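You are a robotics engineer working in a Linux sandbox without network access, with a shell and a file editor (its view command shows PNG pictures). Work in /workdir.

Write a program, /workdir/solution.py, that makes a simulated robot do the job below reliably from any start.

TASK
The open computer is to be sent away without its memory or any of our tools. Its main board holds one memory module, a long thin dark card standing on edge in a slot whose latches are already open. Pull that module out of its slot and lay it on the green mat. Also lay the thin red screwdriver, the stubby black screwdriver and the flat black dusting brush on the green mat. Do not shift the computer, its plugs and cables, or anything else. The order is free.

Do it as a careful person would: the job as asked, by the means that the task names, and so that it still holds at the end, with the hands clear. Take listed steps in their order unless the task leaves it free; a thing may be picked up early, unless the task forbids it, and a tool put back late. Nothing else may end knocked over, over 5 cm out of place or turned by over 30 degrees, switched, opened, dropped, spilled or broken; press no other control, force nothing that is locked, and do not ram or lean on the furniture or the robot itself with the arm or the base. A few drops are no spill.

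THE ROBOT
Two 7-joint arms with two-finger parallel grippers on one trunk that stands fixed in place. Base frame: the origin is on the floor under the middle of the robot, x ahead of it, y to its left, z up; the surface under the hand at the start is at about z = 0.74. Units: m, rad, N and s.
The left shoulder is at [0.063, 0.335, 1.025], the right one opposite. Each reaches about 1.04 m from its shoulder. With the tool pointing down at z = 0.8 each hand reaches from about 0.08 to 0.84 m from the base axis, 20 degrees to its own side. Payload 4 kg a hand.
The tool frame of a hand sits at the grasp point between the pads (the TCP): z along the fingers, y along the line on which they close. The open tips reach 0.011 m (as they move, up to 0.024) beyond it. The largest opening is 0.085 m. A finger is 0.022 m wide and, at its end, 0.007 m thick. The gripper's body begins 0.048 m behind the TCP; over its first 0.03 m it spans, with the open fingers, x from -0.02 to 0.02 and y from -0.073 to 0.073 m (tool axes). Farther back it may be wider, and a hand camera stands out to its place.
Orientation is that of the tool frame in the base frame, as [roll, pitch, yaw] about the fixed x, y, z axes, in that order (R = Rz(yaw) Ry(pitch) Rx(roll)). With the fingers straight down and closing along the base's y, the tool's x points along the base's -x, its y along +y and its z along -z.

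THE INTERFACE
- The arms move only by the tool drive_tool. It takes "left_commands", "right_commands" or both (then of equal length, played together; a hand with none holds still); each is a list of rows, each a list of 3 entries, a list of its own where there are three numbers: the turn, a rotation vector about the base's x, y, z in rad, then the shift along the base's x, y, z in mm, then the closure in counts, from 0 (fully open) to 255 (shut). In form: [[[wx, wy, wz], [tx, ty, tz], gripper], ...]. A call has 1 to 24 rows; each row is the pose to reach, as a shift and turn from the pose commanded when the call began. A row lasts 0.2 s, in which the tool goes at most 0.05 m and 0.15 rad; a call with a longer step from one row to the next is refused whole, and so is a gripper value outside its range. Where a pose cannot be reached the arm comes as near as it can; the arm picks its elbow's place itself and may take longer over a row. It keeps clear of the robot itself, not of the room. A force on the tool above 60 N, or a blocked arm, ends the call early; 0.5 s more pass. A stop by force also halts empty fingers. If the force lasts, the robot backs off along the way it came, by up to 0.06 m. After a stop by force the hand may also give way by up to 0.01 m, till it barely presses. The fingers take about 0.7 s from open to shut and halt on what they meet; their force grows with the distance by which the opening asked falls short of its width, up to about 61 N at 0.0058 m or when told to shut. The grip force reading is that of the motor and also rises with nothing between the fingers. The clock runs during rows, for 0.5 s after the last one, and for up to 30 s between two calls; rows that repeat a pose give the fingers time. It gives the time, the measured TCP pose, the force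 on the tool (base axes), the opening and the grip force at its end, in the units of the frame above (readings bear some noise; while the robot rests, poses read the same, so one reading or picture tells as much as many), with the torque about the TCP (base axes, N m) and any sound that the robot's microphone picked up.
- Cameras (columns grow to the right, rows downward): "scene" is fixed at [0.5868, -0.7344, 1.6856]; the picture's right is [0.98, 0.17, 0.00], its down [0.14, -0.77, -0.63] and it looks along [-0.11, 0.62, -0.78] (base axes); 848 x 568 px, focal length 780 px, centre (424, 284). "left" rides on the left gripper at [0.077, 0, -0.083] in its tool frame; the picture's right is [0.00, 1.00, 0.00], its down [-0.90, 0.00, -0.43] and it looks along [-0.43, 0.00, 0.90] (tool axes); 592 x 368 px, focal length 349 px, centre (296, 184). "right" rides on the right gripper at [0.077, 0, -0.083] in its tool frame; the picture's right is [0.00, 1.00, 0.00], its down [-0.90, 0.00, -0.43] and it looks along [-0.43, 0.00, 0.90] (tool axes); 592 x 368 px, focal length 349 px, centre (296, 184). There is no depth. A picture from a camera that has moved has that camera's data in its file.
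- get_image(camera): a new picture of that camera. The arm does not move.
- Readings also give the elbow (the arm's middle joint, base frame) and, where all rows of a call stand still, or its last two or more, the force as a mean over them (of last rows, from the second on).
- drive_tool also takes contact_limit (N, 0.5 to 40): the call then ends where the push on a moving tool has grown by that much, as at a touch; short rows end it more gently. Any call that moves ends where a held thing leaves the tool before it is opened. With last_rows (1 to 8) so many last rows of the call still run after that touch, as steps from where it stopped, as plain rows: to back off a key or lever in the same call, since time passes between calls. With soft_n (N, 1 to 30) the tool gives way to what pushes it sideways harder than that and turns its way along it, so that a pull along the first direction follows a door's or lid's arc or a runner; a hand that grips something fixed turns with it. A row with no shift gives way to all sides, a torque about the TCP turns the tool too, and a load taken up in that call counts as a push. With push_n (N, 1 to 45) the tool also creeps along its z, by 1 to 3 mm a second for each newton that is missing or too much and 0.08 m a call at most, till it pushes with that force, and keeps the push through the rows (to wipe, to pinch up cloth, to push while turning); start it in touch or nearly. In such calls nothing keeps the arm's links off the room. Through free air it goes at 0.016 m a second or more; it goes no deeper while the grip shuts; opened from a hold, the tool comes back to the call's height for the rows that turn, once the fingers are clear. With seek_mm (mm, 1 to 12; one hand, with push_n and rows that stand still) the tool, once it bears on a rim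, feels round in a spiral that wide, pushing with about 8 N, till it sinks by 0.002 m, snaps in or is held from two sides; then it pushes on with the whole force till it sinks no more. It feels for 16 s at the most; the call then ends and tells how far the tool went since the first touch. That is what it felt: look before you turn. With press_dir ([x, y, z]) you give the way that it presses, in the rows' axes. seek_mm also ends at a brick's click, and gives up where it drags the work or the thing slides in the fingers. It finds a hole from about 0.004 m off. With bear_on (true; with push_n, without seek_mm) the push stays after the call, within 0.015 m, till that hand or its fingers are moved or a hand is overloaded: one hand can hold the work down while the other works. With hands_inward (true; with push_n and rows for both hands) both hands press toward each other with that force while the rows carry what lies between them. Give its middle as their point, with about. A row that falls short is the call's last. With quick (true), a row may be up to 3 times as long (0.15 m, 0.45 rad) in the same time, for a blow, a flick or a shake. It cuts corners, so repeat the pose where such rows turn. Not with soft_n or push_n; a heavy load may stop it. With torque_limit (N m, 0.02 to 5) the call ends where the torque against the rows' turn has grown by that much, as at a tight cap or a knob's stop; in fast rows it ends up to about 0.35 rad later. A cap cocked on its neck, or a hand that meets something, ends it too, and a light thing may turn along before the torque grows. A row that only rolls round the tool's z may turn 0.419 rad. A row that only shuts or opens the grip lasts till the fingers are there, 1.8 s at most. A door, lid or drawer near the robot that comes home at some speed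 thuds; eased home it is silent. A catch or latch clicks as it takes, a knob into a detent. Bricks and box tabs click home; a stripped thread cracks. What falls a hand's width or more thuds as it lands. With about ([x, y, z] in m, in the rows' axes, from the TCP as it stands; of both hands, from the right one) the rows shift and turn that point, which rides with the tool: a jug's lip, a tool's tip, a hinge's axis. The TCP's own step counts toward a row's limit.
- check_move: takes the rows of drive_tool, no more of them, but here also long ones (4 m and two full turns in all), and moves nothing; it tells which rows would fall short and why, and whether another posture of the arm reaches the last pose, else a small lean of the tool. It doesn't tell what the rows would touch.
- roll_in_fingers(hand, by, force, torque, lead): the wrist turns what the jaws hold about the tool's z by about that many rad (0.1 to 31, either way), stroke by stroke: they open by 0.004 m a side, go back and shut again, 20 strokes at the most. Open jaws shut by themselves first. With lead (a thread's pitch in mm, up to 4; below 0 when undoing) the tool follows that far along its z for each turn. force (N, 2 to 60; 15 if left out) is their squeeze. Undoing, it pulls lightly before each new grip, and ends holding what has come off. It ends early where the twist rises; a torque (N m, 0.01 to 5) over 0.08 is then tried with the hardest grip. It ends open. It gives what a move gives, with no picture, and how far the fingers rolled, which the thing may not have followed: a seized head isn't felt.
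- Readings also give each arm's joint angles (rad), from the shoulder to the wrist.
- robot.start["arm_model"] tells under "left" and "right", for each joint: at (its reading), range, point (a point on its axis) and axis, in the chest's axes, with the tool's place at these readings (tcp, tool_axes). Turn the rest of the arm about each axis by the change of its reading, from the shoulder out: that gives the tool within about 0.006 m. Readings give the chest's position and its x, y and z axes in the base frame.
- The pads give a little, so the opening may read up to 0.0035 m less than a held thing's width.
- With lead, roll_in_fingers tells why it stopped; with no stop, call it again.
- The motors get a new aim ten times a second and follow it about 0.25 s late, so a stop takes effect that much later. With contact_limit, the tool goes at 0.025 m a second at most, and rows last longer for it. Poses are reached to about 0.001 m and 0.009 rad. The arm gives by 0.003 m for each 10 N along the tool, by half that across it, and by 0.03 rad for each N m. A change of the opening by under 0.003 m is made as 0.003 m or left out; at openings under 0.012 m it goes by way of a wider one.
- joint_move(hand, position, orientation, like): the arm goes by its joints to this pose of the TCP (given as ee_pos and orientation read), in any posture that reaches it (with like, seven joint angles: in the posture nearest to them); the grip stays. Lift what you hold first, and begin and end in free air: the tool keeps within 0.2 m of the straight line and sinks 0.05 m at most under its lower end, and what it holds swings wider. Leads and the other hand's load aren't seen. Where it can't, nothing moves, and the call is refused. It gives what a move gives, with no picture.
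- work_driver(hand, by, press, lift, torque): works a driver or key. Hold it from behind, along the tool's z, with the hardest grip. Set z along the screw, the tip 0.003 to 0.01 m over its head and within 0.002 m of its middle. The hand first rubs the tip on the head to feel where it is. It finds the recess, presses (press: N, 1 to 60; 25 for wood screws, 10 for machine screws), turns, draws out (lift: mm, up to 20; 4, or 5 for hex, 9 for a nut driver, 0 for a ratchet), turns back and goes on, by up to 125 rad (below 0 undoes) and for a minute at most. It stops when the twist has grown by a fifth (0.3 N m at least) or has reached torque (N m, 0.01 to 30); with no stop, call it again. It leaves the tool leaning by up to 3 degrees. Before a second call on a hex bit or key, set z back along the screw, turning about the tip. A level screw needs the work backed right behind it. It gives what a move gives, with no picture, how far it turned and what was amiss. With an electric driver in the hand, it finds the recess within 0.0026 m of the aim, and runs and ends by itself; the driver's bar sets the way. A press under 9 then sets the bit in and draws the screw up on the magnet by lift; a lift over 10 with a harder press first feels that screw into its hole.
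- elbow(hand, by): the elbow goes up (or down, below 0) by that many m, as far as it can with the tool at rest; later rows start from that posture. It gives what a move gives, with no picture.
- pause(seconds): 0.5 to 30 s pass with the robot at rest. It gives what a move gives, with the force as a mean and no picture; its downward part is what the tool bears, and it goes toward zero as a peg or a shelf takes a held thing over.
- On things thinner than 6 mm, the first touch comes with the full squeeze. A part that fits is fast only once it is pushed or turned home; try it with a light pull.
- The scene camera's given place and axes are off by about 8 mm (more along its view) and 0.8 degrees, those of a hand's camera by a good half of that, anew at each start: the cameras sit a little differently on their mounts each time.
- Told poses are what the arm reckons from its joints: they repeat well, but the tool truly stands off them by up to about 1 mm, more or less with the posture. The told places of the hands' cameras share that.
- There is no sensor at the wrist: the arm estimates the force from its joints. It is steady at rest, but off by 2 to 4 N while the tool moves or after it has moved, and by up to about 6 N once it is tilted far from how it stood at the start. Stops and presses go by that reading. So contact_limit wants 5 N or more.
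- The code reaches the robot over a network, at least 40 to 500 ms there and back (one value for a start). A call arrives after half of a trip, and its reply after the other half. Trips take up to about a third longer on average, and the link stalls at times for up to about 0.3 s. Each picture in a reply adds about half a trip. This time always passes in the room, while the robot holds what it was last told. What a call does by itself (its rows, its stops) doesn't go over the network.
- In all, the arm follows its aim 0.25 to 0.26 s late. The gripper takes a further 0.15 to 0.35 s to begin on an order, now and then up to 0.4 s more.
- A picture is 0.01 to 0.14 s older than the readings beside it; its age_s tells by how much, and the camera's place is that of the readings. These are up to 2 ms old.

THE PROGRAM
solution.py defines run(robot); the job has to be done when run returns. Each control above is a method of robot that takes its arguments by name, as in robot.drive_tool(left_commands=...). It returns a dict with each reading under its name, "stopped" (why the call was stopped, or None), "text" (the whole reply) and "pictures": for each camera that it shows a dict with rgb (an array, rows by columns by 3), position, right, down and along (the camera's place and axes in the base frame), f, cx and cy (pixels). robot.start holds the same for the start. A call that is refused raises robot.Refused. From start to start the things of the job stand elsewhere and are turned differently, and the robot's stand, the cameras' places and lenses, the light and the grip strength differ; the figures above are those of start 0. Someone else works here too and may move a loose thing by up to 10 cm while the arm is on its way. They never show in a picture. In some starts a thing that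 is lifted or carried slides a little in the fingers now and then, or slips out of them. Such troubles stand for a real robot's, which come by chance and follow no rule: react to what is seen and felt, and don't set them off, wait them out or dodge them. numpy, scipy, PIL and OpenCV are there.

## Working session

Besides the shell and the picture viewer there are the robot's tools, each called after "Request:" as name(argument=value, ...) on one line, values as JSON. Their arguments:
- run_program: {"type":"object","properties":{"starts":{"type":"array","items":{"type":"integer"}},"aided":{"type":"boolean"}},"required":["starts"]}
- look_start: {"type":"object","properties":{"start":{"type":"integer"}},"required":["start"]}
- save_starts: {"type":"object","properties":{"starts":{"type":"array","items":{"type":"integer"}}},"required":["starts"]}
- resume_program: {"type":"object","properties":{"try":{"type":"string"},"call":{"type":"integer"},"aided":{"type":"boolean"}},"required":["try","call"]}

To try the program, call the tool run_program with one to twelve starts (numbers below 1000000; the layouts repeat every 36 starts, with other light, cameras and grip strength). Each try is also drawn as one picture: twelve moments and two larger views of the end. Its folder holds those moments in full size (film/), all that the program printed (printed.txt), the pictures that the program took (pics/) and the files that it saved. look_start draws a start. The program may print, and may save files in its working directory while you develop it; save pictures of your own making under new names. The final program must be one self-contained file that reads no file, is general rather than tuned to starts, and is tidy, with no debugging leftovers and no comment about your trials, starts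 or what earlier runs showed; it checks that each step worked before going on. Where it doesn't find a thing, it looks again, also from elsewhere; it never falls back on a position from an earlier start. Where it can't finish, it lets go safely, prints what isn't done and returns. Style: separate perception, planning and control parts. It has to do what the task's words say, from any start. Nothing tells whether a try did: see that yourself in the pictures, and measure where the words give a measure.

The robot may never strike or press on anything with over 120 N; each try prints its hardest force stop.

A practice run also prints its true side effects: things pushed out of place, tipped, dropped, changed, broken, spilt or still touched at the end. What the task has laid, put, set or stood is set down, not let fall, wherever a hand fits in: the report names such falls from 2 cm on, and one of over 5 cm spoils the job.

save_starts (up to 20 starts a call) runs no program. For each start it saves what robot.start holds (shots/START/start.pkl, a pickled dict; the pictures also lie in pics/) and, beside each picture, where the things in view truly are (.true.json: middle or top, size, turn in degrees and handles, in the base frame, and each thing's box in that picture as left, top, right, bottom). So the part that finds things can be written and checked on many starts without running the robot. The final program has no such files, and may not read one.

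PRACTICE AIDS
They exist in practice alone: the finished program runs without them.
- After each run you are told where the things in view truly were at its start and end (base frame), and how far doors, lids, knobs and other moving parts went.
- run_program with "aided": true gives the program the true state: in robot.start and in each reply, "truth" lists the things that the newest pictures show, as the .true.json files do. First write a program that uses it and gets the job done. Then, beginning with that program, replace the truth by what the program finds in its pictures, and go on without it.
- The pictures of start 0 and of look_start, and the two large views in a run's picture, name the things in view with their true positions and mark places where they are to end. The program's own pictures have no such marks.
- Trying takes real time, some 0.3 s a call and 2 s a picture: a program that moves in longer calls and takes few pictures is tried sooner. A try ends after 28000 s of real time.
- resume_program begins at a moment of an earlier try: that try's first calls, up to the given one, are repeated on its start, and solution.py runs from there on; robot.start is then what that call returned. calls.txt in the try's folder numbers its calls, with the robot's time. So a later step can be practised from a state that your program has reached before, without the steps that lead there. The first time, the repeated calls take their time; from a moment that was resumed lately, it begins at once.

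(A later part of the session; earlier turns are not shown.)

Request:
run_program(starts=[121,122,123,124,125,126,127,144,145,146], aided=true)

```text
start 121: the program ran to its end; ended at 870 s after 277 calls; force stops 0; side effects: memory latcha was changed; picture: runs/019_start121/film.png
truly, at the start (base frame, m): four gigabyte memory module middle [0.511, -0.264, 0.773], turned 0.0 degrees; green antistatic mat top [0.71, 0.17, 0.742], turned 0.0 degrees; small red screwdriver middle [0.445, -0.258, 0.807], turned 0.0 degrees; dusting brush middle [0.68, -0.307, 0.907], turned 71.0 degrees; stubby screwdriver middle [0.411, -0.148, 0.911], turned -10.0 degrees; data plug at the disk middle [0.571, -0.409, 0.826], turned -176.0 degrees; yellow disk power wires middle [0.557, -0.358, 0.821]; wrapped sata cable middle [0.554, -0.374, 0.816]; red disk power wires middle [0.56, -0.358, 0.816]; disk power plug middle [0.57, -0.408, 0.803], turned 179.0 degrees; eight gigabyte memory module middle [0.6, 0.05, 0.744], turned 2.0 degrees; lower front twist pin of the cooler middle [0.482, -0.312, 0.785], turned to 0.0 degrees (shut 0.0, open 90.0); fitted hard disk middle [0.65, -0.399, 0.818], turned 179.0 degrees; lower rear twist pin of the cooler middle [0.408, -0.312, 0.785], turned to 0.0 degrees (shut 0.0, open 90.0); power supply fan middle [0.425, -0.152, 0.822], turned to 0.0 degrees (shut 0.0, open 360.0); cooler fan middle [0.445, -0.275, 0.794], turned to -0.0 degrees (shut 0.0, open 360.0)
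truly, at the end (base frame, m): four gigabyte memory module middle [0.809, 0.16, 0.744], turned -26.0 degrees; green antistatic mat top [0.71, 0.17, 0.742], turned 0.0 degrees; small red screwdriver middle [0.73, 0.266, 0.747], turned 75.0 degrees; dusting brush middle [0.68, -0.307, 0.907], turned 71.0 degrees; stubby screwdriver middle [0.412, -0.148, 0.911], turned -10.0 degrees; wrist strap clip middle [0.333, -0.385, 0.86], turned -180.0 degrees; coiled wrist strap cord middle [0.384, -0.481, 0.756]; buckle and stud of the wrist strap middle [0.478, -0.496, 0.751], turned 0.0 degrees; data plug at the disk middle [0.572, -0.409, 0.826], turned -179.0 degrees; old coin cell middle [0.451, -0.386, 0.759], turned 0.0 degrees; lower rear twist pin of the cooler middle [0.408, -0.312, 0.785], turned to 0.0 degrees (shut 0.0, open 90.0); yellow disk power wires middle [0.56, -0.358, 0.82]; red disk power wires middle [0.561, -0.358, 0.815]; wrapped sata cable middle [0.57, -0.374, 0.813]; lower front twist pin of the cooler middle [0.483, -0.312, 0.785], turned to 0.0 degrees (shut 0.0, open 90.0); cooler fan middle [0.446, -0.275, 0.794], turned to -5.6 degrees (shut 0.0, open 360.0)
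truly, parts that move: lower front twist pin of the cooler turns from 0 (shut) to 90 (open) degrees: 0 at the start, 0 to 0 on the way, 0 at the end; lower rear twist pin of the cooler turns from 0 (shut) to 90 (open) degrees: 0 at the start, 0 to 0 on the way, 0 at the end; power supply fan turns from 0 (shut) to 360 (open) degrees: 0 at the start, 0 to 0 on the way, -0 at the end; cooler fan turns from 0 (shut) to 360 (open) degrees: -0 at the start, -5.6 to -0 on the way, -5.6 at the end; power supply rocker switch turns from -11 (shut) to 11 (open) degrees: -11 at the start, -11 to -11 on the way, -11 at the end; upper rear twist pin of the cooler turns from 0 (shut) to 90 (open) degrees: 0 at the start, 0 to 0 on the way, 0 at the end; computer power button slides from 0 (shut) to 2 (open) mm: -0 at the start, -0 to -0 on the way, -0 at the end; upper latch of the outer memory slot turns from 0 (shut) to 28 (open) degrees: 28 at the start, 28 to 28 on the way, 28 at the end
memory module: TEST DROP
memory module: the fingers shut to 21 mm
memory module: the hand met something on its way down
memory module: it is caught on something
The thin red screwdriver lies on the mat.
The memory module lies on the mat.

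start 122: the program ran to its end; ended at 533 s after 156 calls; force stops 0; side effects: none; picture: runs/019_start122/film.png
truly, at the start (base frame, m): four gigabyte memory module middle [0.461, -0.164, 0.773], turned 0.0 degrees; green antistatic mat top [0.66, 0.27, 0.742], turned 0.0 degrees; small red screwdriver middle [0.395, -0.158, 0.807], turned 0.0 degrees; dusting brush middle [0.629, -0.151, 0.907], turned -116.0 degrees; stubby screwdriver middle [0.346, -0.023, 0.911], turned 134.0 degrees; wrist strap clip middle [0.282, -0.285, 0.86], turned -180.0 degrees; yellow disk power wires middle [0.507, -0.258, 0.821]; wrapped sata cable middle [0.504, -0.274, 0.816]; red disk power wires middle [0.51, -0.258, 0.816]; data plug at the disk middle [0.521, -0.309, 0.826], turned -176.0 degrees; cooler fan middle [0.395, -0.175, 0.794], turned to -0.0 degrees (shut 0.0, open 360.0); power supply fan middle [0.375, -0.052, 0.822], turned to -0.0 degrees (shut 0.0, open 360.0); red and black power wires middle [0.495, -0.17, 0.804]; red power wires middle [0.494, -0.163, 0.806]; red and black power wires middle [0.495, -0.176, 0.803]; grey and black power wires middle [0.494, -0.156, 0.807]
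truly, at the end (base frame, m): four gigabyte memory module middle [0.613, 0.267, 0.744], turned -30.0 degrees; green antistatic mat top [0.66, 0.27, 0.742], turned 0.0 degrees; small red screwdriver middle [0.659, 0.362, 0.747], turned 75.0 degrees; dusting brush middle [0.629, -0.151, 0.907], turned -116.0 degrees; stubby screwdriver middle [0.346, -0.023, 0.911], turned 134.0 degrees; wrist strap clip middle [0.282, -0.285, 0.86], turned -180.0 degrees; coiled wrist strap cord middle [0.334, -0.381, 0.756]; buckle and stud of the wrist strap middle [0.428, -0.396, 0.751], turned 0.0 degrees; antistatic wrist band middle [0.465, -0.396, 0.751], its own corners [[0.435, -0.399, 0.741], [0.435, -0.393, 0.741], [0.435, -0.393, 0.761], [0.435, -0.399, 0.761]], 20% lying open; data plug at the disk middle [0.521, -0.309, 0.826], turned -176.0 degrees; wrapped sata cable middle [0.504, -0.274, 0.816]
truly, parts that move: cooler fan turns from 0 (shut) to 360 (open) degrees: -0 at the start, -1.1 to -0 on the way, -1.1 at the end; power supply fan turns from 0 (shut) to 360 (open) degrees: -0 at the start, -0 to -0 on the way, -0 at the end; monitor power button slides from 0 (shut) to 2 (open) mm: -0 at the start, -0 to -0 on the way, -0 at the end; upper rear twist pin of the cooler turns from 0 (shut) to 90 (open) degrees: 0 at the start, 0 to 0 on the way, 0 at the end; upper latch of the inner memory slot turns from 0 (shut) to 28 (open) degrees: 28 at the start, 28 to 28 on the way, 28 at the end; upper latch of the outer memory slot turns from 0 (shut) to 28 (open) degrees: 28 at the start, 28 to 28 on the way, 28 at the end; lower rear twist pin of the cooler turns from 0 (shut) to 90 (open) degrees: 0 at the start, 0 to 0 on the way, 0 at the end; lower front twist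 pin of the cooler turns from 0 (shut) to 90 (open) degrees: 0 at the start, 0 to 0 on the way, 0 at the end
memory module: TEST DROP
The thin red screwdriver lies on the mat.
The memory module lies on the mat.

start 123: the program ran to its end; ended at 549 s after 175 calls; force stops 0; side effects: none; picture: runs/019_start123/film.png
truly, at the start (base frame, m): four gigabyte memory module middle [0.461, -0.264, 0.773], turned 0.0 degrees; green antistatic mat top [0.66, 0.17, 0.742], turned 0.0 degrees; small red screwdriver middle [0.395, -0.258, 0.807], turned 0.0 degrees; dusting brush middle [0.642, -0.298, 0.907], turned -77.0 degrees; stubby screwdriver middle [0.38, -0.12, 0.911], turned 0.0 degrees; wrist strap clip middle [0.282, -0.385, 0.86], turned -180.0 degrees; eight gigabyte memory module middle [0.55, 0.05, 0.744], turned 2.0 degrees; power supply fan middle [0.375, -0.152, 0.822], turned to 0.0 degrees (shut 0.0, open 360.0); cooler fan middle [0.395, -0.275, 0.794], turned to -0.0 degrees (shut 0.0, open 360.0); fan lead middle [0.436, -0.258, 0.793]; lower rear twist pin of the cooler middle [0.358, -0.312, 0.785], turned to 0.0 degrees (shut 0.0, open 90.0); yellow disk power wires middle [0.507, -0.358, 0.821]; yellow and orange power wires middle [0.495, -0.242, 0.81]; yellow and red power wires middle [0.494, -0.249, 0.808]; grey and black power wires middle [0.494, -0.256, 0.807]; upper rear twist pin of the cooler middle [0.358, -0.238, 0.785], turned to 0.0 degrees (shut 0.0, open 90.0)
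truly, at the end (base frame, m): four gigabyte memory module middle [0.755, 0.145, 0.744], turned -26.0 degrees; green antistatic mat top [0.66, 0.17, 0.742], turned 0.0 degrees; small red screwdriver middle [0.683, 0.268, 0.747], turned 74.0 degrees; dusting brush middle [0.642, -0.298, 0.907], turned -76.0 degrees; stubby screwdriver middle [0.38, -0.12, 0.911], turned 0.0 degrees; wrist strap clip middle [0.282, -0.385, 0.86], turned -179.0 degrees; coiled wrist strap cord middle [0.334, -0.481, 0.756]; buckle and stud of the wrist strap middle [0.428, -0.496, 0.751], turned 0.0 degrees; wrapped sata cable middle [0.504, -0.374, 0.816]; yellow disk power wires middle [0.507, -0.358, 0.821]; antistatic wrist band middle [0.465, -0.496, 0.751], its own corners [[0.435, -0.499, 0.741], [0.435, -0.493, 0.741], [0.435, -0.493, 0.761], [0.435, -0.499, 0.761]], 20% lying open; red disk power wires middle [0.51, -0.358, 0.816]; old coin cell middle [0.4, -0.386, 0.759], turned 0.0 degrees; lower rear twist pin of the cooler middle [0.358, -0.312, 0.785], turned to 0.0 degrees (shut 0.0, open 90.0); lower front twist pin of the cooler middle [0.432, -0.312, 0.785], turned to 0.0 degrees (shut 0.0, open 90.0); lower latch of the inner memory slot middle [0.451, -0.341, 0.768], turned to 28.0 degrees (shut 0.0, open 28.0)
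truly, parts that move: power supply fan turns from 0 (shut) to 360 (open) degrees: 0 at the start, 0 to 0 on the way, 0 at the end; cooler fan turns from 0 (shut) to 360 (open) degrees: -0 at the start, -0 to 2.2 on the way, 2.2 at the end; lower rear twist pin of the cooler turns from 0 (shut) to 90 (open) degrees: 0 at the start, 0 to 0 on the way, 0 at the end; upper rear twist pin of the cooler turns from 0 (shut) to 90 (open) degrees: 0 at the start, 0 to 0 on the way, 0 at the end; lower front twist pin of the cooler turns from 0 (shut) to 90 (open) degrees: 0 at the start, 0 to 0 on the way, 0 at the end; monitor power button slides from 0 (shut) to 2 (open) mm: -0 at the start, -0 to -0 on the way, -0 at the end; power supply rocker switch turns from -11 (shut) to 11 (open) degrees: -11 at the start, -11 to -11 on the way, -11 at the end; upper front twist pin of the cooler turns from 0 (shut) to 90 (open) degrees: -0 at the start, -0 to -0 on the way, -0 at the end
memory module: TEST DROP
The thin red screwdriver lies on the mat.
The memory module lies on the mat.

start 124: the program ran to its end; ended at 729 s after 229 calls; force stops 0; side effects: none; picture: runs/019_start124/film.png
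truly, at the start (base frame, m): four gigabyte memory module middle [0.461, -0.214, 0.773], turned 0.0 degrees; green antistatic mat top [0.66, 0.22, 0.742], turned 0.0 degrees; small red screwdriver middle [0.395, -0.208, 0.807], turned 0.0 degrees; dusting brush middle [0.611, -0.172, 0.907], turned 98.0 degrees; stubby screwdriver middle [0.402, -0.077, 0.911], turned 158.0 degrees; wrist strap clip middle [0.282, -0.335, 0.86], turned -180.0 degrees; yellow disk power wires middle [0.507, -0.308, 0.821]; cooler fan middle [0.395, -0.225, 0.794], turned to -0.0 degrees (shut 0.0, open 360.0); power supply fan middle [0.375, -0.102, 0.822], turned to -0.0 degrees (shut 0.0, open 360.0); wrapped sata cable middle [0.504, -0.324, 0.816]; red disk power wires middle [0.51, -0.308, 0.816]; data plug at the disk middle [0.521, -0.359, 0.826], turned -176.0 degrees; lower rear twist pin of the cooler middle [0.358, -0.262, 0.785], turned to 0.0 degrees (shut 0.0, open 90.0); yellow and red power wires middle [0.494, -0.199, 0.808]; grey and black power wires middle [0.494, -0.206, 0.807]; fan lead middle [0.436, -0.208, 0.793]
truly, at the end (base frame, m): four gigabyte memory module middle [0.711, 0.203, 0.744], turned -27.0 degrees; green antistatic mat top [0.66, 0.22, 0.742], turned 0.0 degrees; small red screwdriver middle [0.634, 0.312, 0.747], turned 90.0 degrees; dusting brush middle [0.611, -0.172, 0.907], turned 98.0 degrees; stubby screwdriver middle [0.402, -0.077, 0.911], turned 158.0 degrees; wrist strap clip middle [0.282, -0.335, 0.86], turned -180.0 degrees; coiled wrist strap cord middle [0.334, -0.431, 0.756]; buckle and stud of the wrist strap middle [0.428, -0.446, 0.751], turned 0.0 degrees; antistatic wrist band middle [0.465, -0.446, 0.751],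 its own corners [[0.435, -0.449, 0.741], [0.435, -0.443, 0.741], [0.435, -0.443, 0.761], [0.435, -0.449, 0.761]], 20% lying open; wrapped sata cable middle [0.504, -0.324, 0.816]; yellow disk power wires middle [0.507, -0.308, 0.821]; red disk power wires middle [0.51, -0.308, 0.816]; lower rear twist pin of the cooler middle [0.358, -0.262, 0.785], turned to 0.0 degrees (shut 0.0, open 90.0)
truly, parts that move: cooler fan turns from 0 (shut) to 360 (open) degrees: -0 at the start, -0 to 0.3 on the way, 0.2 at the end; power supply fan turns from 0 (shut) to 360 (open) degrees: -0 at the start, -0 to -0 on the way, 0 at the end; lower rear twist pin of the cooler turns from 0 (shut) to 90 (open) degrees: 0 at the start, 0 to 0 on the way, 0 at the end; monitor power button slides from 0 (shut) to 2 (open) mm: -0 at the start, -0 to -0 on the way, -0 at the end; power supply rocker switch turns from -11 (shut) to 11 (open) degrees: -11 at the start, -11 to -11 on the way, -11 at the end; lower front twist pin of the cooler turns from 0 (shut) to 90 (open) degrees: 0 at the start, 0 to 0 on the way, 0 at the end; upper rear twist pin of the cooler turns from 0 (shut) to 90 (open) degrees: 0 at the start, 0 to 0 on the way, 0 at the end; upper front twist pin of the cooler turns from 0 (shut) to 90 (open) degrees: -0 at the start, -0 to -0 on the way, 0 at the end
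memory module: TEST DROP
memory module: stopped in row 9 (right hand): the held thing left the tool; the commanded pose is now the measured one
The thin red screwdriver lies on the mat.
The memory module lies on the mat.

start 125: the program ran to its end; ended at 507 s after 169 calls; force stops 0; side effects: spreader was pushed out of place; picture: runs/019_start125/film.png
truly, at the start (base frame, m): four gigabyte memory module middle [0.411, -0.263, 0.773], turned 0.0 degrees; green antistatic mat top [0.61, 0.17, 0.742], turned 0.0 degrees; small red screwdriver middle [0.345, -0.257, 0.807], turned 0.0 degrees; dusting brush middle [0.595, -0.156, 0.908], turned -78.0 degrees; stubby screwdriver middle [0.336, -0.119, 0.911], turned 134.0 degrees; yellow disk power wires middle [0.457, -0.358, 0.821]; red disk power wires middle [0.46, -0.358, 0.816]; wrapped sata cable middle [0.454, -0.374, 0.816]; cooler fan middle [0.345, -0.275, 0.794], turned to -0.0 degrees (shut 0.0, open 360.0); yellow and orange power wires middle [0.445, -0.242, 0.81]; yellow and red power wires middle [0.444, -0.249, 0.808]; grey and black power wires middle [0.444, -0.256, 0.807]; red power wires middle [0.444, -0.263, 0.806]; red and black power wires middle [0.445, -0.27, 0.804]; data plug at the disk middle [0.471, -0.409, 0.826], turned -176.0 degrees; yellow and black power wires middle [0.445, -0.245, 0.808]
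truly, at the end (base frame, m): four gigabyte memory module middle [0.544, 0.211, 0.744], turned -25.0 degrees; green antistatic mat top [0.61, 0.17, 0.742], turned 0.0 degrees; small red screwdriver middle [0.643, 0.266, 0.747], turned 75.0 degrees; dusting brush middle [0.595, -0.156, 0.908], turned -78.0 degrees; stubby screwdriver middle [0.336, -0.119, 0.911], turned 134.0 degrees; wrist strap clip middle [0.232, -0.385, 0.86], turned -180.0 degrees; wrapped sata cable middle [0.454, -0.374, 0.816]; coiled wrist strap cord middle [0.284, -0.481, 0.756]; yellow disk power wires middle [0.457, -0.358, 0.821]; buckle and stud of the wrist strap middle [0.378, -0.496, 0.751], turned 0.0 degrees; red disk power wires middle [0.46, -0.358, 0.816]; antistatic wrist band middle [0.415, -0.496, 0.751], its own corners [[0.385, -0.499, 0.741], [0.385, -0.493, 0.741], [0.385, -0.493, 0.761], [0.385, -0.499, 0.761]], 20% lying open; old coin cell middle [0.35, -0.386, 0.759], turned 0.0 degrees; fitted hard disk middle [0.55, -0.399, 0.818], turned 179.0 degrees; lower rear twist pin of the cooler middle [0.308, -0.312, 0.785], turned to 0.0 degrees (shut 0.0, open 90.0); lower front twist pin of the cooler middle [0.382, -0.312, 0.785], turned to 0.0 degrees (shut 0.0, open 90.0)
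truly, parts that move: cooler fan turns from 0 (shut) to 360 (open) degrees: -0 at the start, -0.4 to 0.4 on the way, -0.4 at the end; lower rear twist pin of the cooler turns from 0 (shut) to 90 (open) degrees: 0 at the start, 0 to 0 on the way, 0 at the end; lower front twist pin of the cooler turns from 0 (shut) to 90 (open) degrees: 0 at the start, 0 to 0 on the way, 0 at the end; monitor power button slides from 0 (shut) to 2 (open) mm: -0 at the start, -0 to -0 on the way, -0 at the end; power supply fan turns from 0 (shut) to 360 (open) degrees: -0 at the start, -0 to -0 on the way, -0 at the end; computer power button slides from 0 (shut) to 2 (open) mm: -0 at the start, -0 to -0 on the way, -0 at the end; upper latch of the inner memory slot turns from 0 (shut) to 28 (open) degrees: 28 at the start, 28 to 28 on the way, 28 at the end; upper latch of the outer memory slot turns from 0 (shut) to 28 (open) degrees: 28 at the start, 28 to 28 on the way, 28 at the end
memory module: TEST DROP
The thin red screwdriver lies on the mat.
The memory module lies on the mat.

start 126: the program ran to its end; ended at 479 s after 148 calls; force stops 0; side effects: none; picture: runs/019_start126/film.png
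truly, at the start (base frame, m): four gigabyte memory module middle [0.461, -0.214, 0.773], turned 0.0 degrees; green antistatic mat top [0.66, 0.22, 0.742], turned 0.0 degrees; small red screwdriver middle [0.395, -0.208, 0.807], turned 0.0 degrees; dusting brush middle [0.631, -0.115, 0.907], turned -111.0 degrees; stubby screwdriver middle [0.357, -0.075, 0.911], turned -138.0 degrees; yellow disk power wires middle [0.507, -0.308, 0.821]; power supply fan middle [0.375, -0.102, 0.822], turned to -0.0 degrees (shut 0.0, open 360.0); cooler fan middle [0.395, -0.225, 0.794], turned to -0.0 degrees (shut 0.0, open 360.0); yellow and orange power wires middle [0.495, -0.192, 0.81]; yellow and red power wires middle [0.494, -0.199, 0.808]; grey and black power wires middle [0.494, -0.206, 0.807]; red power wires middle [0.494, -0.213, 0.806]; yellow and black power wires middle [0.495, -0.195, 0.808]; red disk power wires middle [0.51, -0.308, 0.816]; black and brown power wires middle [0.494, -0.202, 0.806]; red and black power wires middle [0.495, -0.22, 0.804]
truly, at the end (base frame, m): four gigabyte memory module middle [0.751, 0.195, 0.744], turned -28.0 degrees; green antistatic mat top [0.66, 0.22, 0.742], turned 0.0 degrees; small red screwdriver middle [0.636, 0.317, 0.747], turned 76.0 degrees; dusting brush middle [0.631, -0.115, 0.907], turned -111.0 degrees; stubby screwdriver middle [0.357, -0.075, 0.911], turned -138.0 degrees; wrist strap clip middle [0.282, -0.335, 0.86], turned -180.0 degrees; coiled wrist strap cord middle [0.334, -0.431, 0.756]; buckle and stud of the wrist strap middle [0.428, -0.446, 0.751], turned 0.0 degrees; data plug at the disk middle [0.521, -0.359, 0.826], turned -176.0 degrees; antistatic wrist band middle [0.465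, -0.446, 0.751], its own corners [[0.435, -0.449, 0.741], [0.435, -0.443, 0.741], [0.435, -0.443, 0.761], [0.435, -0.449, 0.761]], 20% lying open; wrapped sata cable middle [0.504, -0.324, 0.816]; yellow disk power wires middle [0.507, -0.308, 0.821]; old coin cell middle [0.4, -0.336, 0.759], turned 0.0 degrees; red disk power wires middle [0.51, -0.308, 0.816]; lower rear twist pin of the cooler middle [0.358, -0.262, 0.785], turned to 0.0 degrees (shut 0.0, open 90.0)
truly, parts that move: power supply fan turns from 0 (shut) to 360 (open) degrees: -0 at the start, -0 to -0 on the way, 0 at the end; cooler fan turns from 0 (shut) to 360 (open) degrees: -0 at the start, -0.5 to 0.1 on the way, -0.5 at the end; lower rear twist pin of the cooler turns from 0 (shut) to 90 (open) degrees: 0 at the start, 0 to 0 on the way, 0 at the end; monitor power button slides from 0 (shut) to 2 (open) mm: -0 at the start, -0 to -0 on the way, -0 at the end; computer power button slides from 0 (shut) to 2 (open) mm: -0 at the start, -0 to -0 on the way, -0 at the end; upper latch of the inner memory slot turns from 0 (shut) to 28 (open) degrees: 28 at the start, 28 to 28 on the way, 28 at the end; lower front twist pin of the cooler turns from 0 (shut) to 90 (open) degrees: 0 at the start, 0 to 0 on the way, 0 at the end; upper rear twist pin of the cooler turns from 0 (shut) to 90 (open) degrees: 0 at the start, 0 to 0 on the way, 0 at the end
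memory module: TEST DROP
The thin red screwdriver lies on the mat.
The memory module lies on the mat.

start 127: the program ran to its end; ended at 698 s after 213 calls; force stops 0; side effects: memory was dropped, not set down; four gigabyte memory module was let fall 12 cm into its place; picture: runs/019_start127/film.png
truly, at the start (base frame, m): four gigabyte memory module middle [0.461, -0.213, 0.773], turned 0.0 degrees; green antistatic mat top [0.66, 0.22, 0.742], turned 0.0 degrees; small red screwdriver middle [0.395, -0.208, 0.807], turned 0.0 degrees; dusting brush middle [0.636, -0.228, 0.909], turned -57.0 degrees; stubby screwdriver middle [0.403, -0.101, 0.911], turned 6.0 degrees; power supply fan middle [0.375, -0.102, 0.822], turned to -0.0 degrees (shut 0.0, open 360.0); yellow and orange power wires middle [0.495, -0.192, 0.81]; yellow disk power wires middle [0.507, -0.308, 0.821]; yellow and red power wires middle [0.494, -0.199, 0.808]; grey and black power wires middle [0.494, -0.206, 0.807]; cooler fan middle [0.395, -0.225, 0.794], turned to -0.0 degrees (shut 0.0, open 360.0); yellow and black power wires middle [0.495, -0.195, 0.808]; red power wires middle [0.494, -0.213, 0.806]; black and brown power wires middle [0.494, -0.202, 0.806]; red and black power wires middle [0.495, -0.22, 0.804]; purple and black power wires middle [0.494, -0.209, 0.805]
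truly, at the end (base frame, m): four gigabyte memory module middle [0.469, -0.227, 0.765], turned -157.0 degrees; green antistatic mat top [0.66, 0.22, 0.742], turned 0.0 degrees; small red screwdriver middle [0.634, 0.314, 0.747], turned 75.0 degrees; dusting brush middle [0.636, -0.228, 0.909], turned -57.0 degrees; stubby screwdriver middle [0.403, -0.101, 0.911], turned 6.0 degrees; wrist strap clip middle [0.282, -0.335, 0.86], turned -180.0 degrees; coiled wrist strap cord middle [0.334, -0.431, 0.756]; buckle and stud of the wrist strap middle [0.428, -0.446, 0.751], turned 0.0 degrees; antistatic wrist band middle [0.465, -0.446, 0.751], its own corners [[0.435, -0.449, 0.741], [0.435, -0.443, 0.741], [0.435, -0.443, 0.761], [0.435, -0.449, 0.761]], 20% lying open; wrapped sata cable middle [0.517, -0.323, 0.814]; old coin cell middle [0.4, -0.336, 0.759], turned 0.0 degrees; yellow disk power wires middle [0.515, -0.304, 0.812]; red disk power wires middle [0.516, -0.306, 0.808]; lower rear twist pin of the cooler middle [0.358, -0.262, 0.785], turned to 0.0 degrees (shut 0.0, open 90.0)
truly, parts that move: power supply fan turns from 0 (shut) to 360 (open) degrees: -0 at the start, -0 to -0 on the way, -0 at the end; cooler fan turns from 0 (shut) to 360 (open) degrees: -0 at the start, -0 to 0.6 on the way, 0.6 at the end; lower rear twist pin of the cooler turns from 0 (shut) to 90 (open) degrees: 0 at the start, 0 to 0 on the way, 0 at the end; monitor power button slides from 0 (shut) to 2 (open) mm: -0 at the start, -0 to -0 on the way, -0 at the end; computer power button slides from 0 (shut) to 2 (open) mm: -0 at the start, -0 to -0 on the way, -0 at the end; computer reset button slides from 0 (shut) to 2 (open) mm: -0 at the start, -0 to -0 on the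 way, -0 at the end; upper latch of the inner memory slot turns from 0 (shut) to 28 (open) degrees: 28 at the start, 28 to 28 on the way, 28 at the end; upper latch of the outer memory slot turns from 0 (shut) to 28 (open) degrees: 28 at the start, 28 to 28 on the way, 28 at the end
memory module: TEST DROP
memory module: stopped in row 8 (right hand): the held thing left the tool; the commanded pose is now the measured one
memory module: the fingers shut to 0 mm
memory module: the hand met something on its way down
memory module: the hand met something on its way down
memory module: several attempts have failed
The thin red screwdriver lies on the mat.
NOT DONE: the memory module has not been laid on the mat and seen there.

start 144: the program ran to its end; ended at 672 s after 240 calls; force stops 0; side effects: four gigabyte memory module was let fall 2 cm into its place; picture: runs/019_start144/film.png
truly, at the start (base frame, m): four gigabyte memory module middle [0.511, -0.264, 0.773], turned 0.0 degrees; green antistatic mat top [0.71, 0.17, 0.742], turned 0.0 degrees; small red screwdriver middle [0.445, -0.258, 0.807], turned 0.0 degrees; dusting brush middle [0.686, -0.318, 0.909], turned 68.0 degrees; stubby screwdriver middle [0.385, -0.129, 0.911], turned -105.0 degrees; wrist strap clip middle [0.332, -0.385, 0.86], turned -180.0 degrees; power supply rocker switch middle [0.347, -0.124, 0.806], turned to -11.0 degrees (shut -11.0, open 11.0); power supply fan middle [0.425, -0.152, 0.822], turned to -0.0 degrees (shut 0.0, open 360.0); cooler fan middle [0.445, -0.275, 0.794], turned to -0.0 degrees (shut 0.0, open 360.0); lower rear twist pin of the cooler middle [0.408, -0.312, 0.785], turned to 0.0 degrees (shut 0.0, open 90.0); upper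 rear twist pin of the cooler middle [0.408, -0.238, 0.785], turned to 0.0 degrees (shut 0.0, open 90.0); fan lead middle [0.486, -0.258, 0.793]; yellow disk power wires middle [0.557, -0.358, 0.821]; processor cooler middle [0.445, -0.275, 0.78], turned 0.0 degrees; lower front twist pin of the cooler middle [0.482, -0.312, 0.785], turned to 0.0 degrees (shut 0.0, open 90.0)
truly, at the end (base frame, m): four gigabyte memory module middle [0.497, -0.274, 0.77], turned -4.0 degrees; green antistatic mat top [0.71, 0.17, 0.742], turned 0.0 degrees; small red screwdriver middle [0.634, 0.235, 0.747], turned -1.0 degrees; dusting brush middle [0.686, -0.318, 0.909], turned 68.0 degrees; stubby screwdriver middle [0.385, -0.129, 0.911], turned -105.0 degrees; wrist strap clip middle [0.332, -0.385, 0.86], turned -180.0 degrees; coiled wrist strap cord middle [0.384, -0.481, 0.756]; buckle and stud of the wrist strap middle [0.478, -0.496, 0.751], turned 0.0 degrees; data plug at the disk middle [0.571, -0.409, 0.826], turned -177.0 degrees; old coin cell middle [0.45, -0.386, 0.759], turned 0.0 degrees; wrapped sata cable middle [0.554, -0.376, 0.815]; antistatic wrist band middle [0.515, -0.496, 0.751], its own corners [[0.485, -0.499, 0.741], [0.485, -0.493, 0.741], [0.485, -0.493, 0.761], [0.485, -0.499, 0.761]], 20% lying open; lower rear twist pin of the cooler middle [0.408, -0.312, 0.785], turned to 0.0 degrees (shut 0.0, open 90.0); yellow disk power wires middle [0.559, -0.357, 0.816]; red disk power wires middle [0.561, -0.358, 0.815]; lower front twist pin of the cooler middle [0.482, -0.312, 0.785], turned to 0.0 degrees (shut 0.0, open 90.0)
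truly, parts that move: power supply rocker switch turns from -11 (shut) to 11 (open) degrees: -11 at the start, -11 to -11 on the way, -11 at the end; power supply fan turns from 0 (shut) to 360 (open) degrees: -0 at the start, -0 to -0 on the way, -0 at the end; cooler fan turns from 0 (shut) to 360 (open) degrees: -0 at the start, -0 to 10.8 on the way, 10.8 at the end; lower rear twist pin of the cooler turns from 0 (shut) to 90 (open) degrees: 0 at the start, 0 to 0 on the way, 0 at the end; upper rear twist pin of the cooler turns from 0 (shut) to 90 (open) degrees: 0 at the start, 0 to 0 on the way, 0 at the end; lower front twist pin of the cooler turns from 0 (shut) to 90 (open) degrees: 0 at the start, 0 to 0 on the way, 0 at the end; upper latch of the outer memory slot turns from 0 (shut) to 28 (open) degrees: 28 at the start, 28 to 28 on the way, 28 at the end; upper latch of the inner memory slot turns from 0 (shut) to 28 (open) degrees: 28 at the start, 28 to 28 on the way, 28 at the end
thin red screwdriver: it has slipped out of the fingers
memory module: TEST DROP
memory module: it has slipped out of the fingers
memory module: stopped in row 4 (right hand): the held thing left the tool; the commanded pose is now the measured one
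memory module: it is nowhere to be seen
The thin red screwdriver lies on the mat.
NOT DONE: the memory module has not been laid on the mat and seen there.

start 145: the program ran to its end; ended at 737 s after 220 calls; force stops 0; side effects: fan plug came off; memory was dropped, not set down; four gigabyte memory module was let fall 7 cm into its place; picture: runs/019_start145/film.png
truly, at the start (base frame, m): four gigabyte memory module middle [0.461, -0.214, 0.773], turned 0.0 degrees; green antistatic mat top [0.66, 0.22, 0.742], turned 0.0 degrees; small red screwdriver middle [0.395, -0.208, 0.807], turned 0.0 degrees; dusting brush middle [0.617, -0.149, 0.907], turned 95.0 degrees; stubby screwdriver middle [0.37, -0.057, 0.911], turned 21.0 degrees; cooler fan middle [0.395, -0.225, 0.794], turned to -0.0 degrees (shut 0.0, open 360.0); yellow disk power wires middle [0.507, -0.308, 0.821]; power supply fan middle [0.375, -0.102, 0.822], turned to 0.0 degrees (shut 0.0, open 360.0); yellow and orange power wires middle [0.495, -0.192, 0.81]; yellow and red power wires middle [0.494, -0.199, 0.808]; grey and black power wires middle [0.494, -0.206, 0.807]; red power wires middle [0.494, -0.213, 0.806]; yellow and black power wires middle [0.495, -0.195, 0.808]; black and brown power wires middle [0.494, -0.202, 0.806]; fan lead middle [0.436, -0.208, 0.793]; red and black power wires middle [0.495, -0.22, 0.804]
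truly, at the end (base frame, m): four gigabyte memory module middle [0.465, -0.221, 0.765], turned -158.0 degrees; green antistatic mat top [0.66, 0.22, 0.742], turned 0.0 degrees; small red screwdriver middle [0.626, 0.303, 0.747], turned 105.0 degrees; dusting brush middle [0.617, -0.149, 0.907], turned 96.0 degrees; stubby screwdriver middle [0.37, -0.057, 0.911], turned 20.0 degrees; wrist strap clip middle [0.282, -0.335, 0.86], turned -180.0 degrees; coiled wrist strap cord middle [0.334, -0.431, 0.756]; buckle and stud of the wrist strap middle [0.428, -0.446, 0.751], turned 0.0 degrees; antistatic wrist band middle [0.465, -0.446, 0.751], its own corners [[0.435, -0.449, 0.741], [0.435, -0.443, 0.741], [0.435, -0.443, 0.761], [0.435, -0.449, 0.761]], 20% lying open; wrapped sata cable middle [0.505, -0.327, 0.812]; old coin cell middle [0.4, -0.336, 0.759], turned 0.0 degrees; yellow disk power wires middle [0.515, -0.304, 0.811]; red disk power wires middle [0.517, -0.306, 0.809]; lower rear twist pin of the cooler middle [0.357, -0.263, 0.785], turned to 0.0 degrees (shut 0.0, open 90.0)
truly, parts that move: cooler fan turns from 0 (shut) to 360 (open) degrees: -0 at the start, -7.3 to -0 on the way, -7.3 at the end; power supply fan turns from 0 (shut) to 360 (open) degrees: 0 at the start, 0 to 0 on the way, 0 at the end; lower rear twist pin of the cooler turns from 0 (shut) to 90 (open) degrees: 0 at the start, 0 to 0 on the way, 0 at the end; monitor power button slides from 0 (shut) to 2 (open) mm: -0 at the start, -0 to -0 on the way, -0 at the end; lower front twist pin of the cooler turns from 0 (shut) to 90 (open) degrees: 0 at the start, 0 to 0 on the way, 0 at the end; catch of the main power plug turns from 0 (shut) to 16 (open) degrees: -0 at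 the start, -0 to -0 on the way, -0 at the end; upper latch of the outer memory slot turns from 0 (shut) to 28 (open) degrees: 28 at the start, 28 to 28 on the way, 28 at the end; upper front twist pin of the cooler turns from 0 (shut) to 90 (open) degrees: -0 at the start, -0 to -0 on the way, 0 at the end
memory module: TEST DROP
memory module: it is caught on something
memory module: the fingers shut to 0 mm
memory module: the fingers shut to 0 mm
memory module: the hand met something on its way down
memory module: the hand met something on its way down
memory module: several attempts have failed
The thin red screwdriver lies on the mat.
NOT DONE: the memory module has not been laid on the mat and seen there.

start 146: the program ran to its end; ended at 484 s after 159 calls; force stops 0; side effects: memory was dropped, not set down; four gigabyte memory module was let fall 11 cm into its place; picture: runs/019_start146/film.png
truly, at the start (base frame, m): four gigabyte memory module middle [0.461, -0.214, 0.773], turned 0.0 degrees; green antistatic mat top [0.66, 0.22, 0.742], turned 0.0 degrees; small red screwdriver middle [0.395, -0.208, 0.807], turned 0.0 degrees; dusting brush middle [0.624, -0.134, 0.907], turned 115.0 degrees; stubby screwdriver middle [0.371, -0.087, 0.911], turned 5.0 degrees; cooler fan middle [0.395, -0.225, 0.794], turned to -0.0 degrees (shut 0.0, open 360.0); yellow disk power wires middle [0.507, -0.308, 0.821]; power supply fan middle [0.375, -0.102, 0.822], turned to -0.0 degrees (shut 0.0, open 360.0); yellow and orange power wires middle [0.495, -0.192, 0.81]; yellow and red power wires middle [0.494, -0.199, 0.808]; grey and black power wires middle [0.494, -0.206, 0.807]; red power wires middle [0.494, -0.213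, 0.806]; yellow and black power wires middle [0.495, -0.195, 0.808]; black and brown power wires middle [0.494, -0.202, 0.806]; red and black power wires middle [0.495, -0.22, 0.804]; fan lead middle [0.436, -0.208, 0.793]
truly, at the end (base frame, m): four gigabyte memory module middle [0.656, 0.254, 0.744], turned -16.0 degrees; green antistatic mat top [0.66, 0.22, 0.742], turned 0.0 degrees; small red screwdriver middle [0.64, 0.322, 0.747], turned 63.0 degrees; dusting brush middle [0.624, -0.134, 0.907], turned 115.0 degrees; stubby screwdriver middle [0.371, -0.087, 0.911], turned 5.0 degrees; wrist strap clip middle [0.282, -0.335, 0.86], turned -180.0 degrees; coiled wrist strap cord middle [0.334, -0.431, 0.756]; buckle and stud of the wrist strap middle [0.428, -0.446, 0.751], turned 0.0 degrees; antistatic wrist band middle [0.465, -0.446, 0.751], its own corners [[0.435, -0.449, 0.741], [0.435, -0.443, 0.741], [0.435, -0.443, 0.761], [0.435, -0.449, 0.761]], 20% lying open; wrapped sata cable middle [0.504, -0.324, 0.816]; yellow disk power wires middle [0.507, -0.308, 0.821]; old coin cell middle [0.4, -0.336, 0.759], turned 0.0 degrees; red disk power wires middle [0.51, -0.308, 0.816]; lower rear twist pin of the cooler middle [0.358, -0.262, 0.785], turned to 0.0 degrees (shut 0.0, open 90.0)
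truly, parts that move: cooler fan turns from 0 (shut) to 360 (open) degrees: -0 at the start, -0.2 to -0 on the way, -0.2 at the end; power supply fan turns from 0 (shut) to 360 (open) degrees: -0 at the start, -0 to -0 on the way, 0 at the end; lower rear twist pin of the cooler turns from 0 (shut) to 90 (open) degrees: 0 at the start, 0 to 0 on the way, 0 at the end; monitor power button slides from 0 (shut) to 2 (open) mm: -0 at the start, -0 to -0 on the way, -0 at the end; computer power button slides from 0 (shut) to 2 (open) mm: -0 at the start, -0 to -0 on the way, -0 at the end; upper latch of the inner memory slot turns from 0 (shut) to 28 (open) degrees: 28 at the start, 28 to 28 on the way, 28 at the end; upper latch of the outer memory slot turns from 0 (shut) to 28 (open) degrees: 28 at the start, 28 to 28 on the way, 28 at the end; lower front twist pin of the cooler turns from 0 (shut) to 90 (open) degrees: 0 at the start, 0 to 0 on the way, 0 at the end
memory module: TEST DROP
memory module: it has slipped out of the fingers
memory module: stopped in row 5 (left hand): the held thing left the tool; the commanded pose is now the measured one
memory module: it has slipped out of the fingers
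The thin red screwdriver lies on the mat.
NOT DONE: the memory module has not been laid on the mat and seen there.
```

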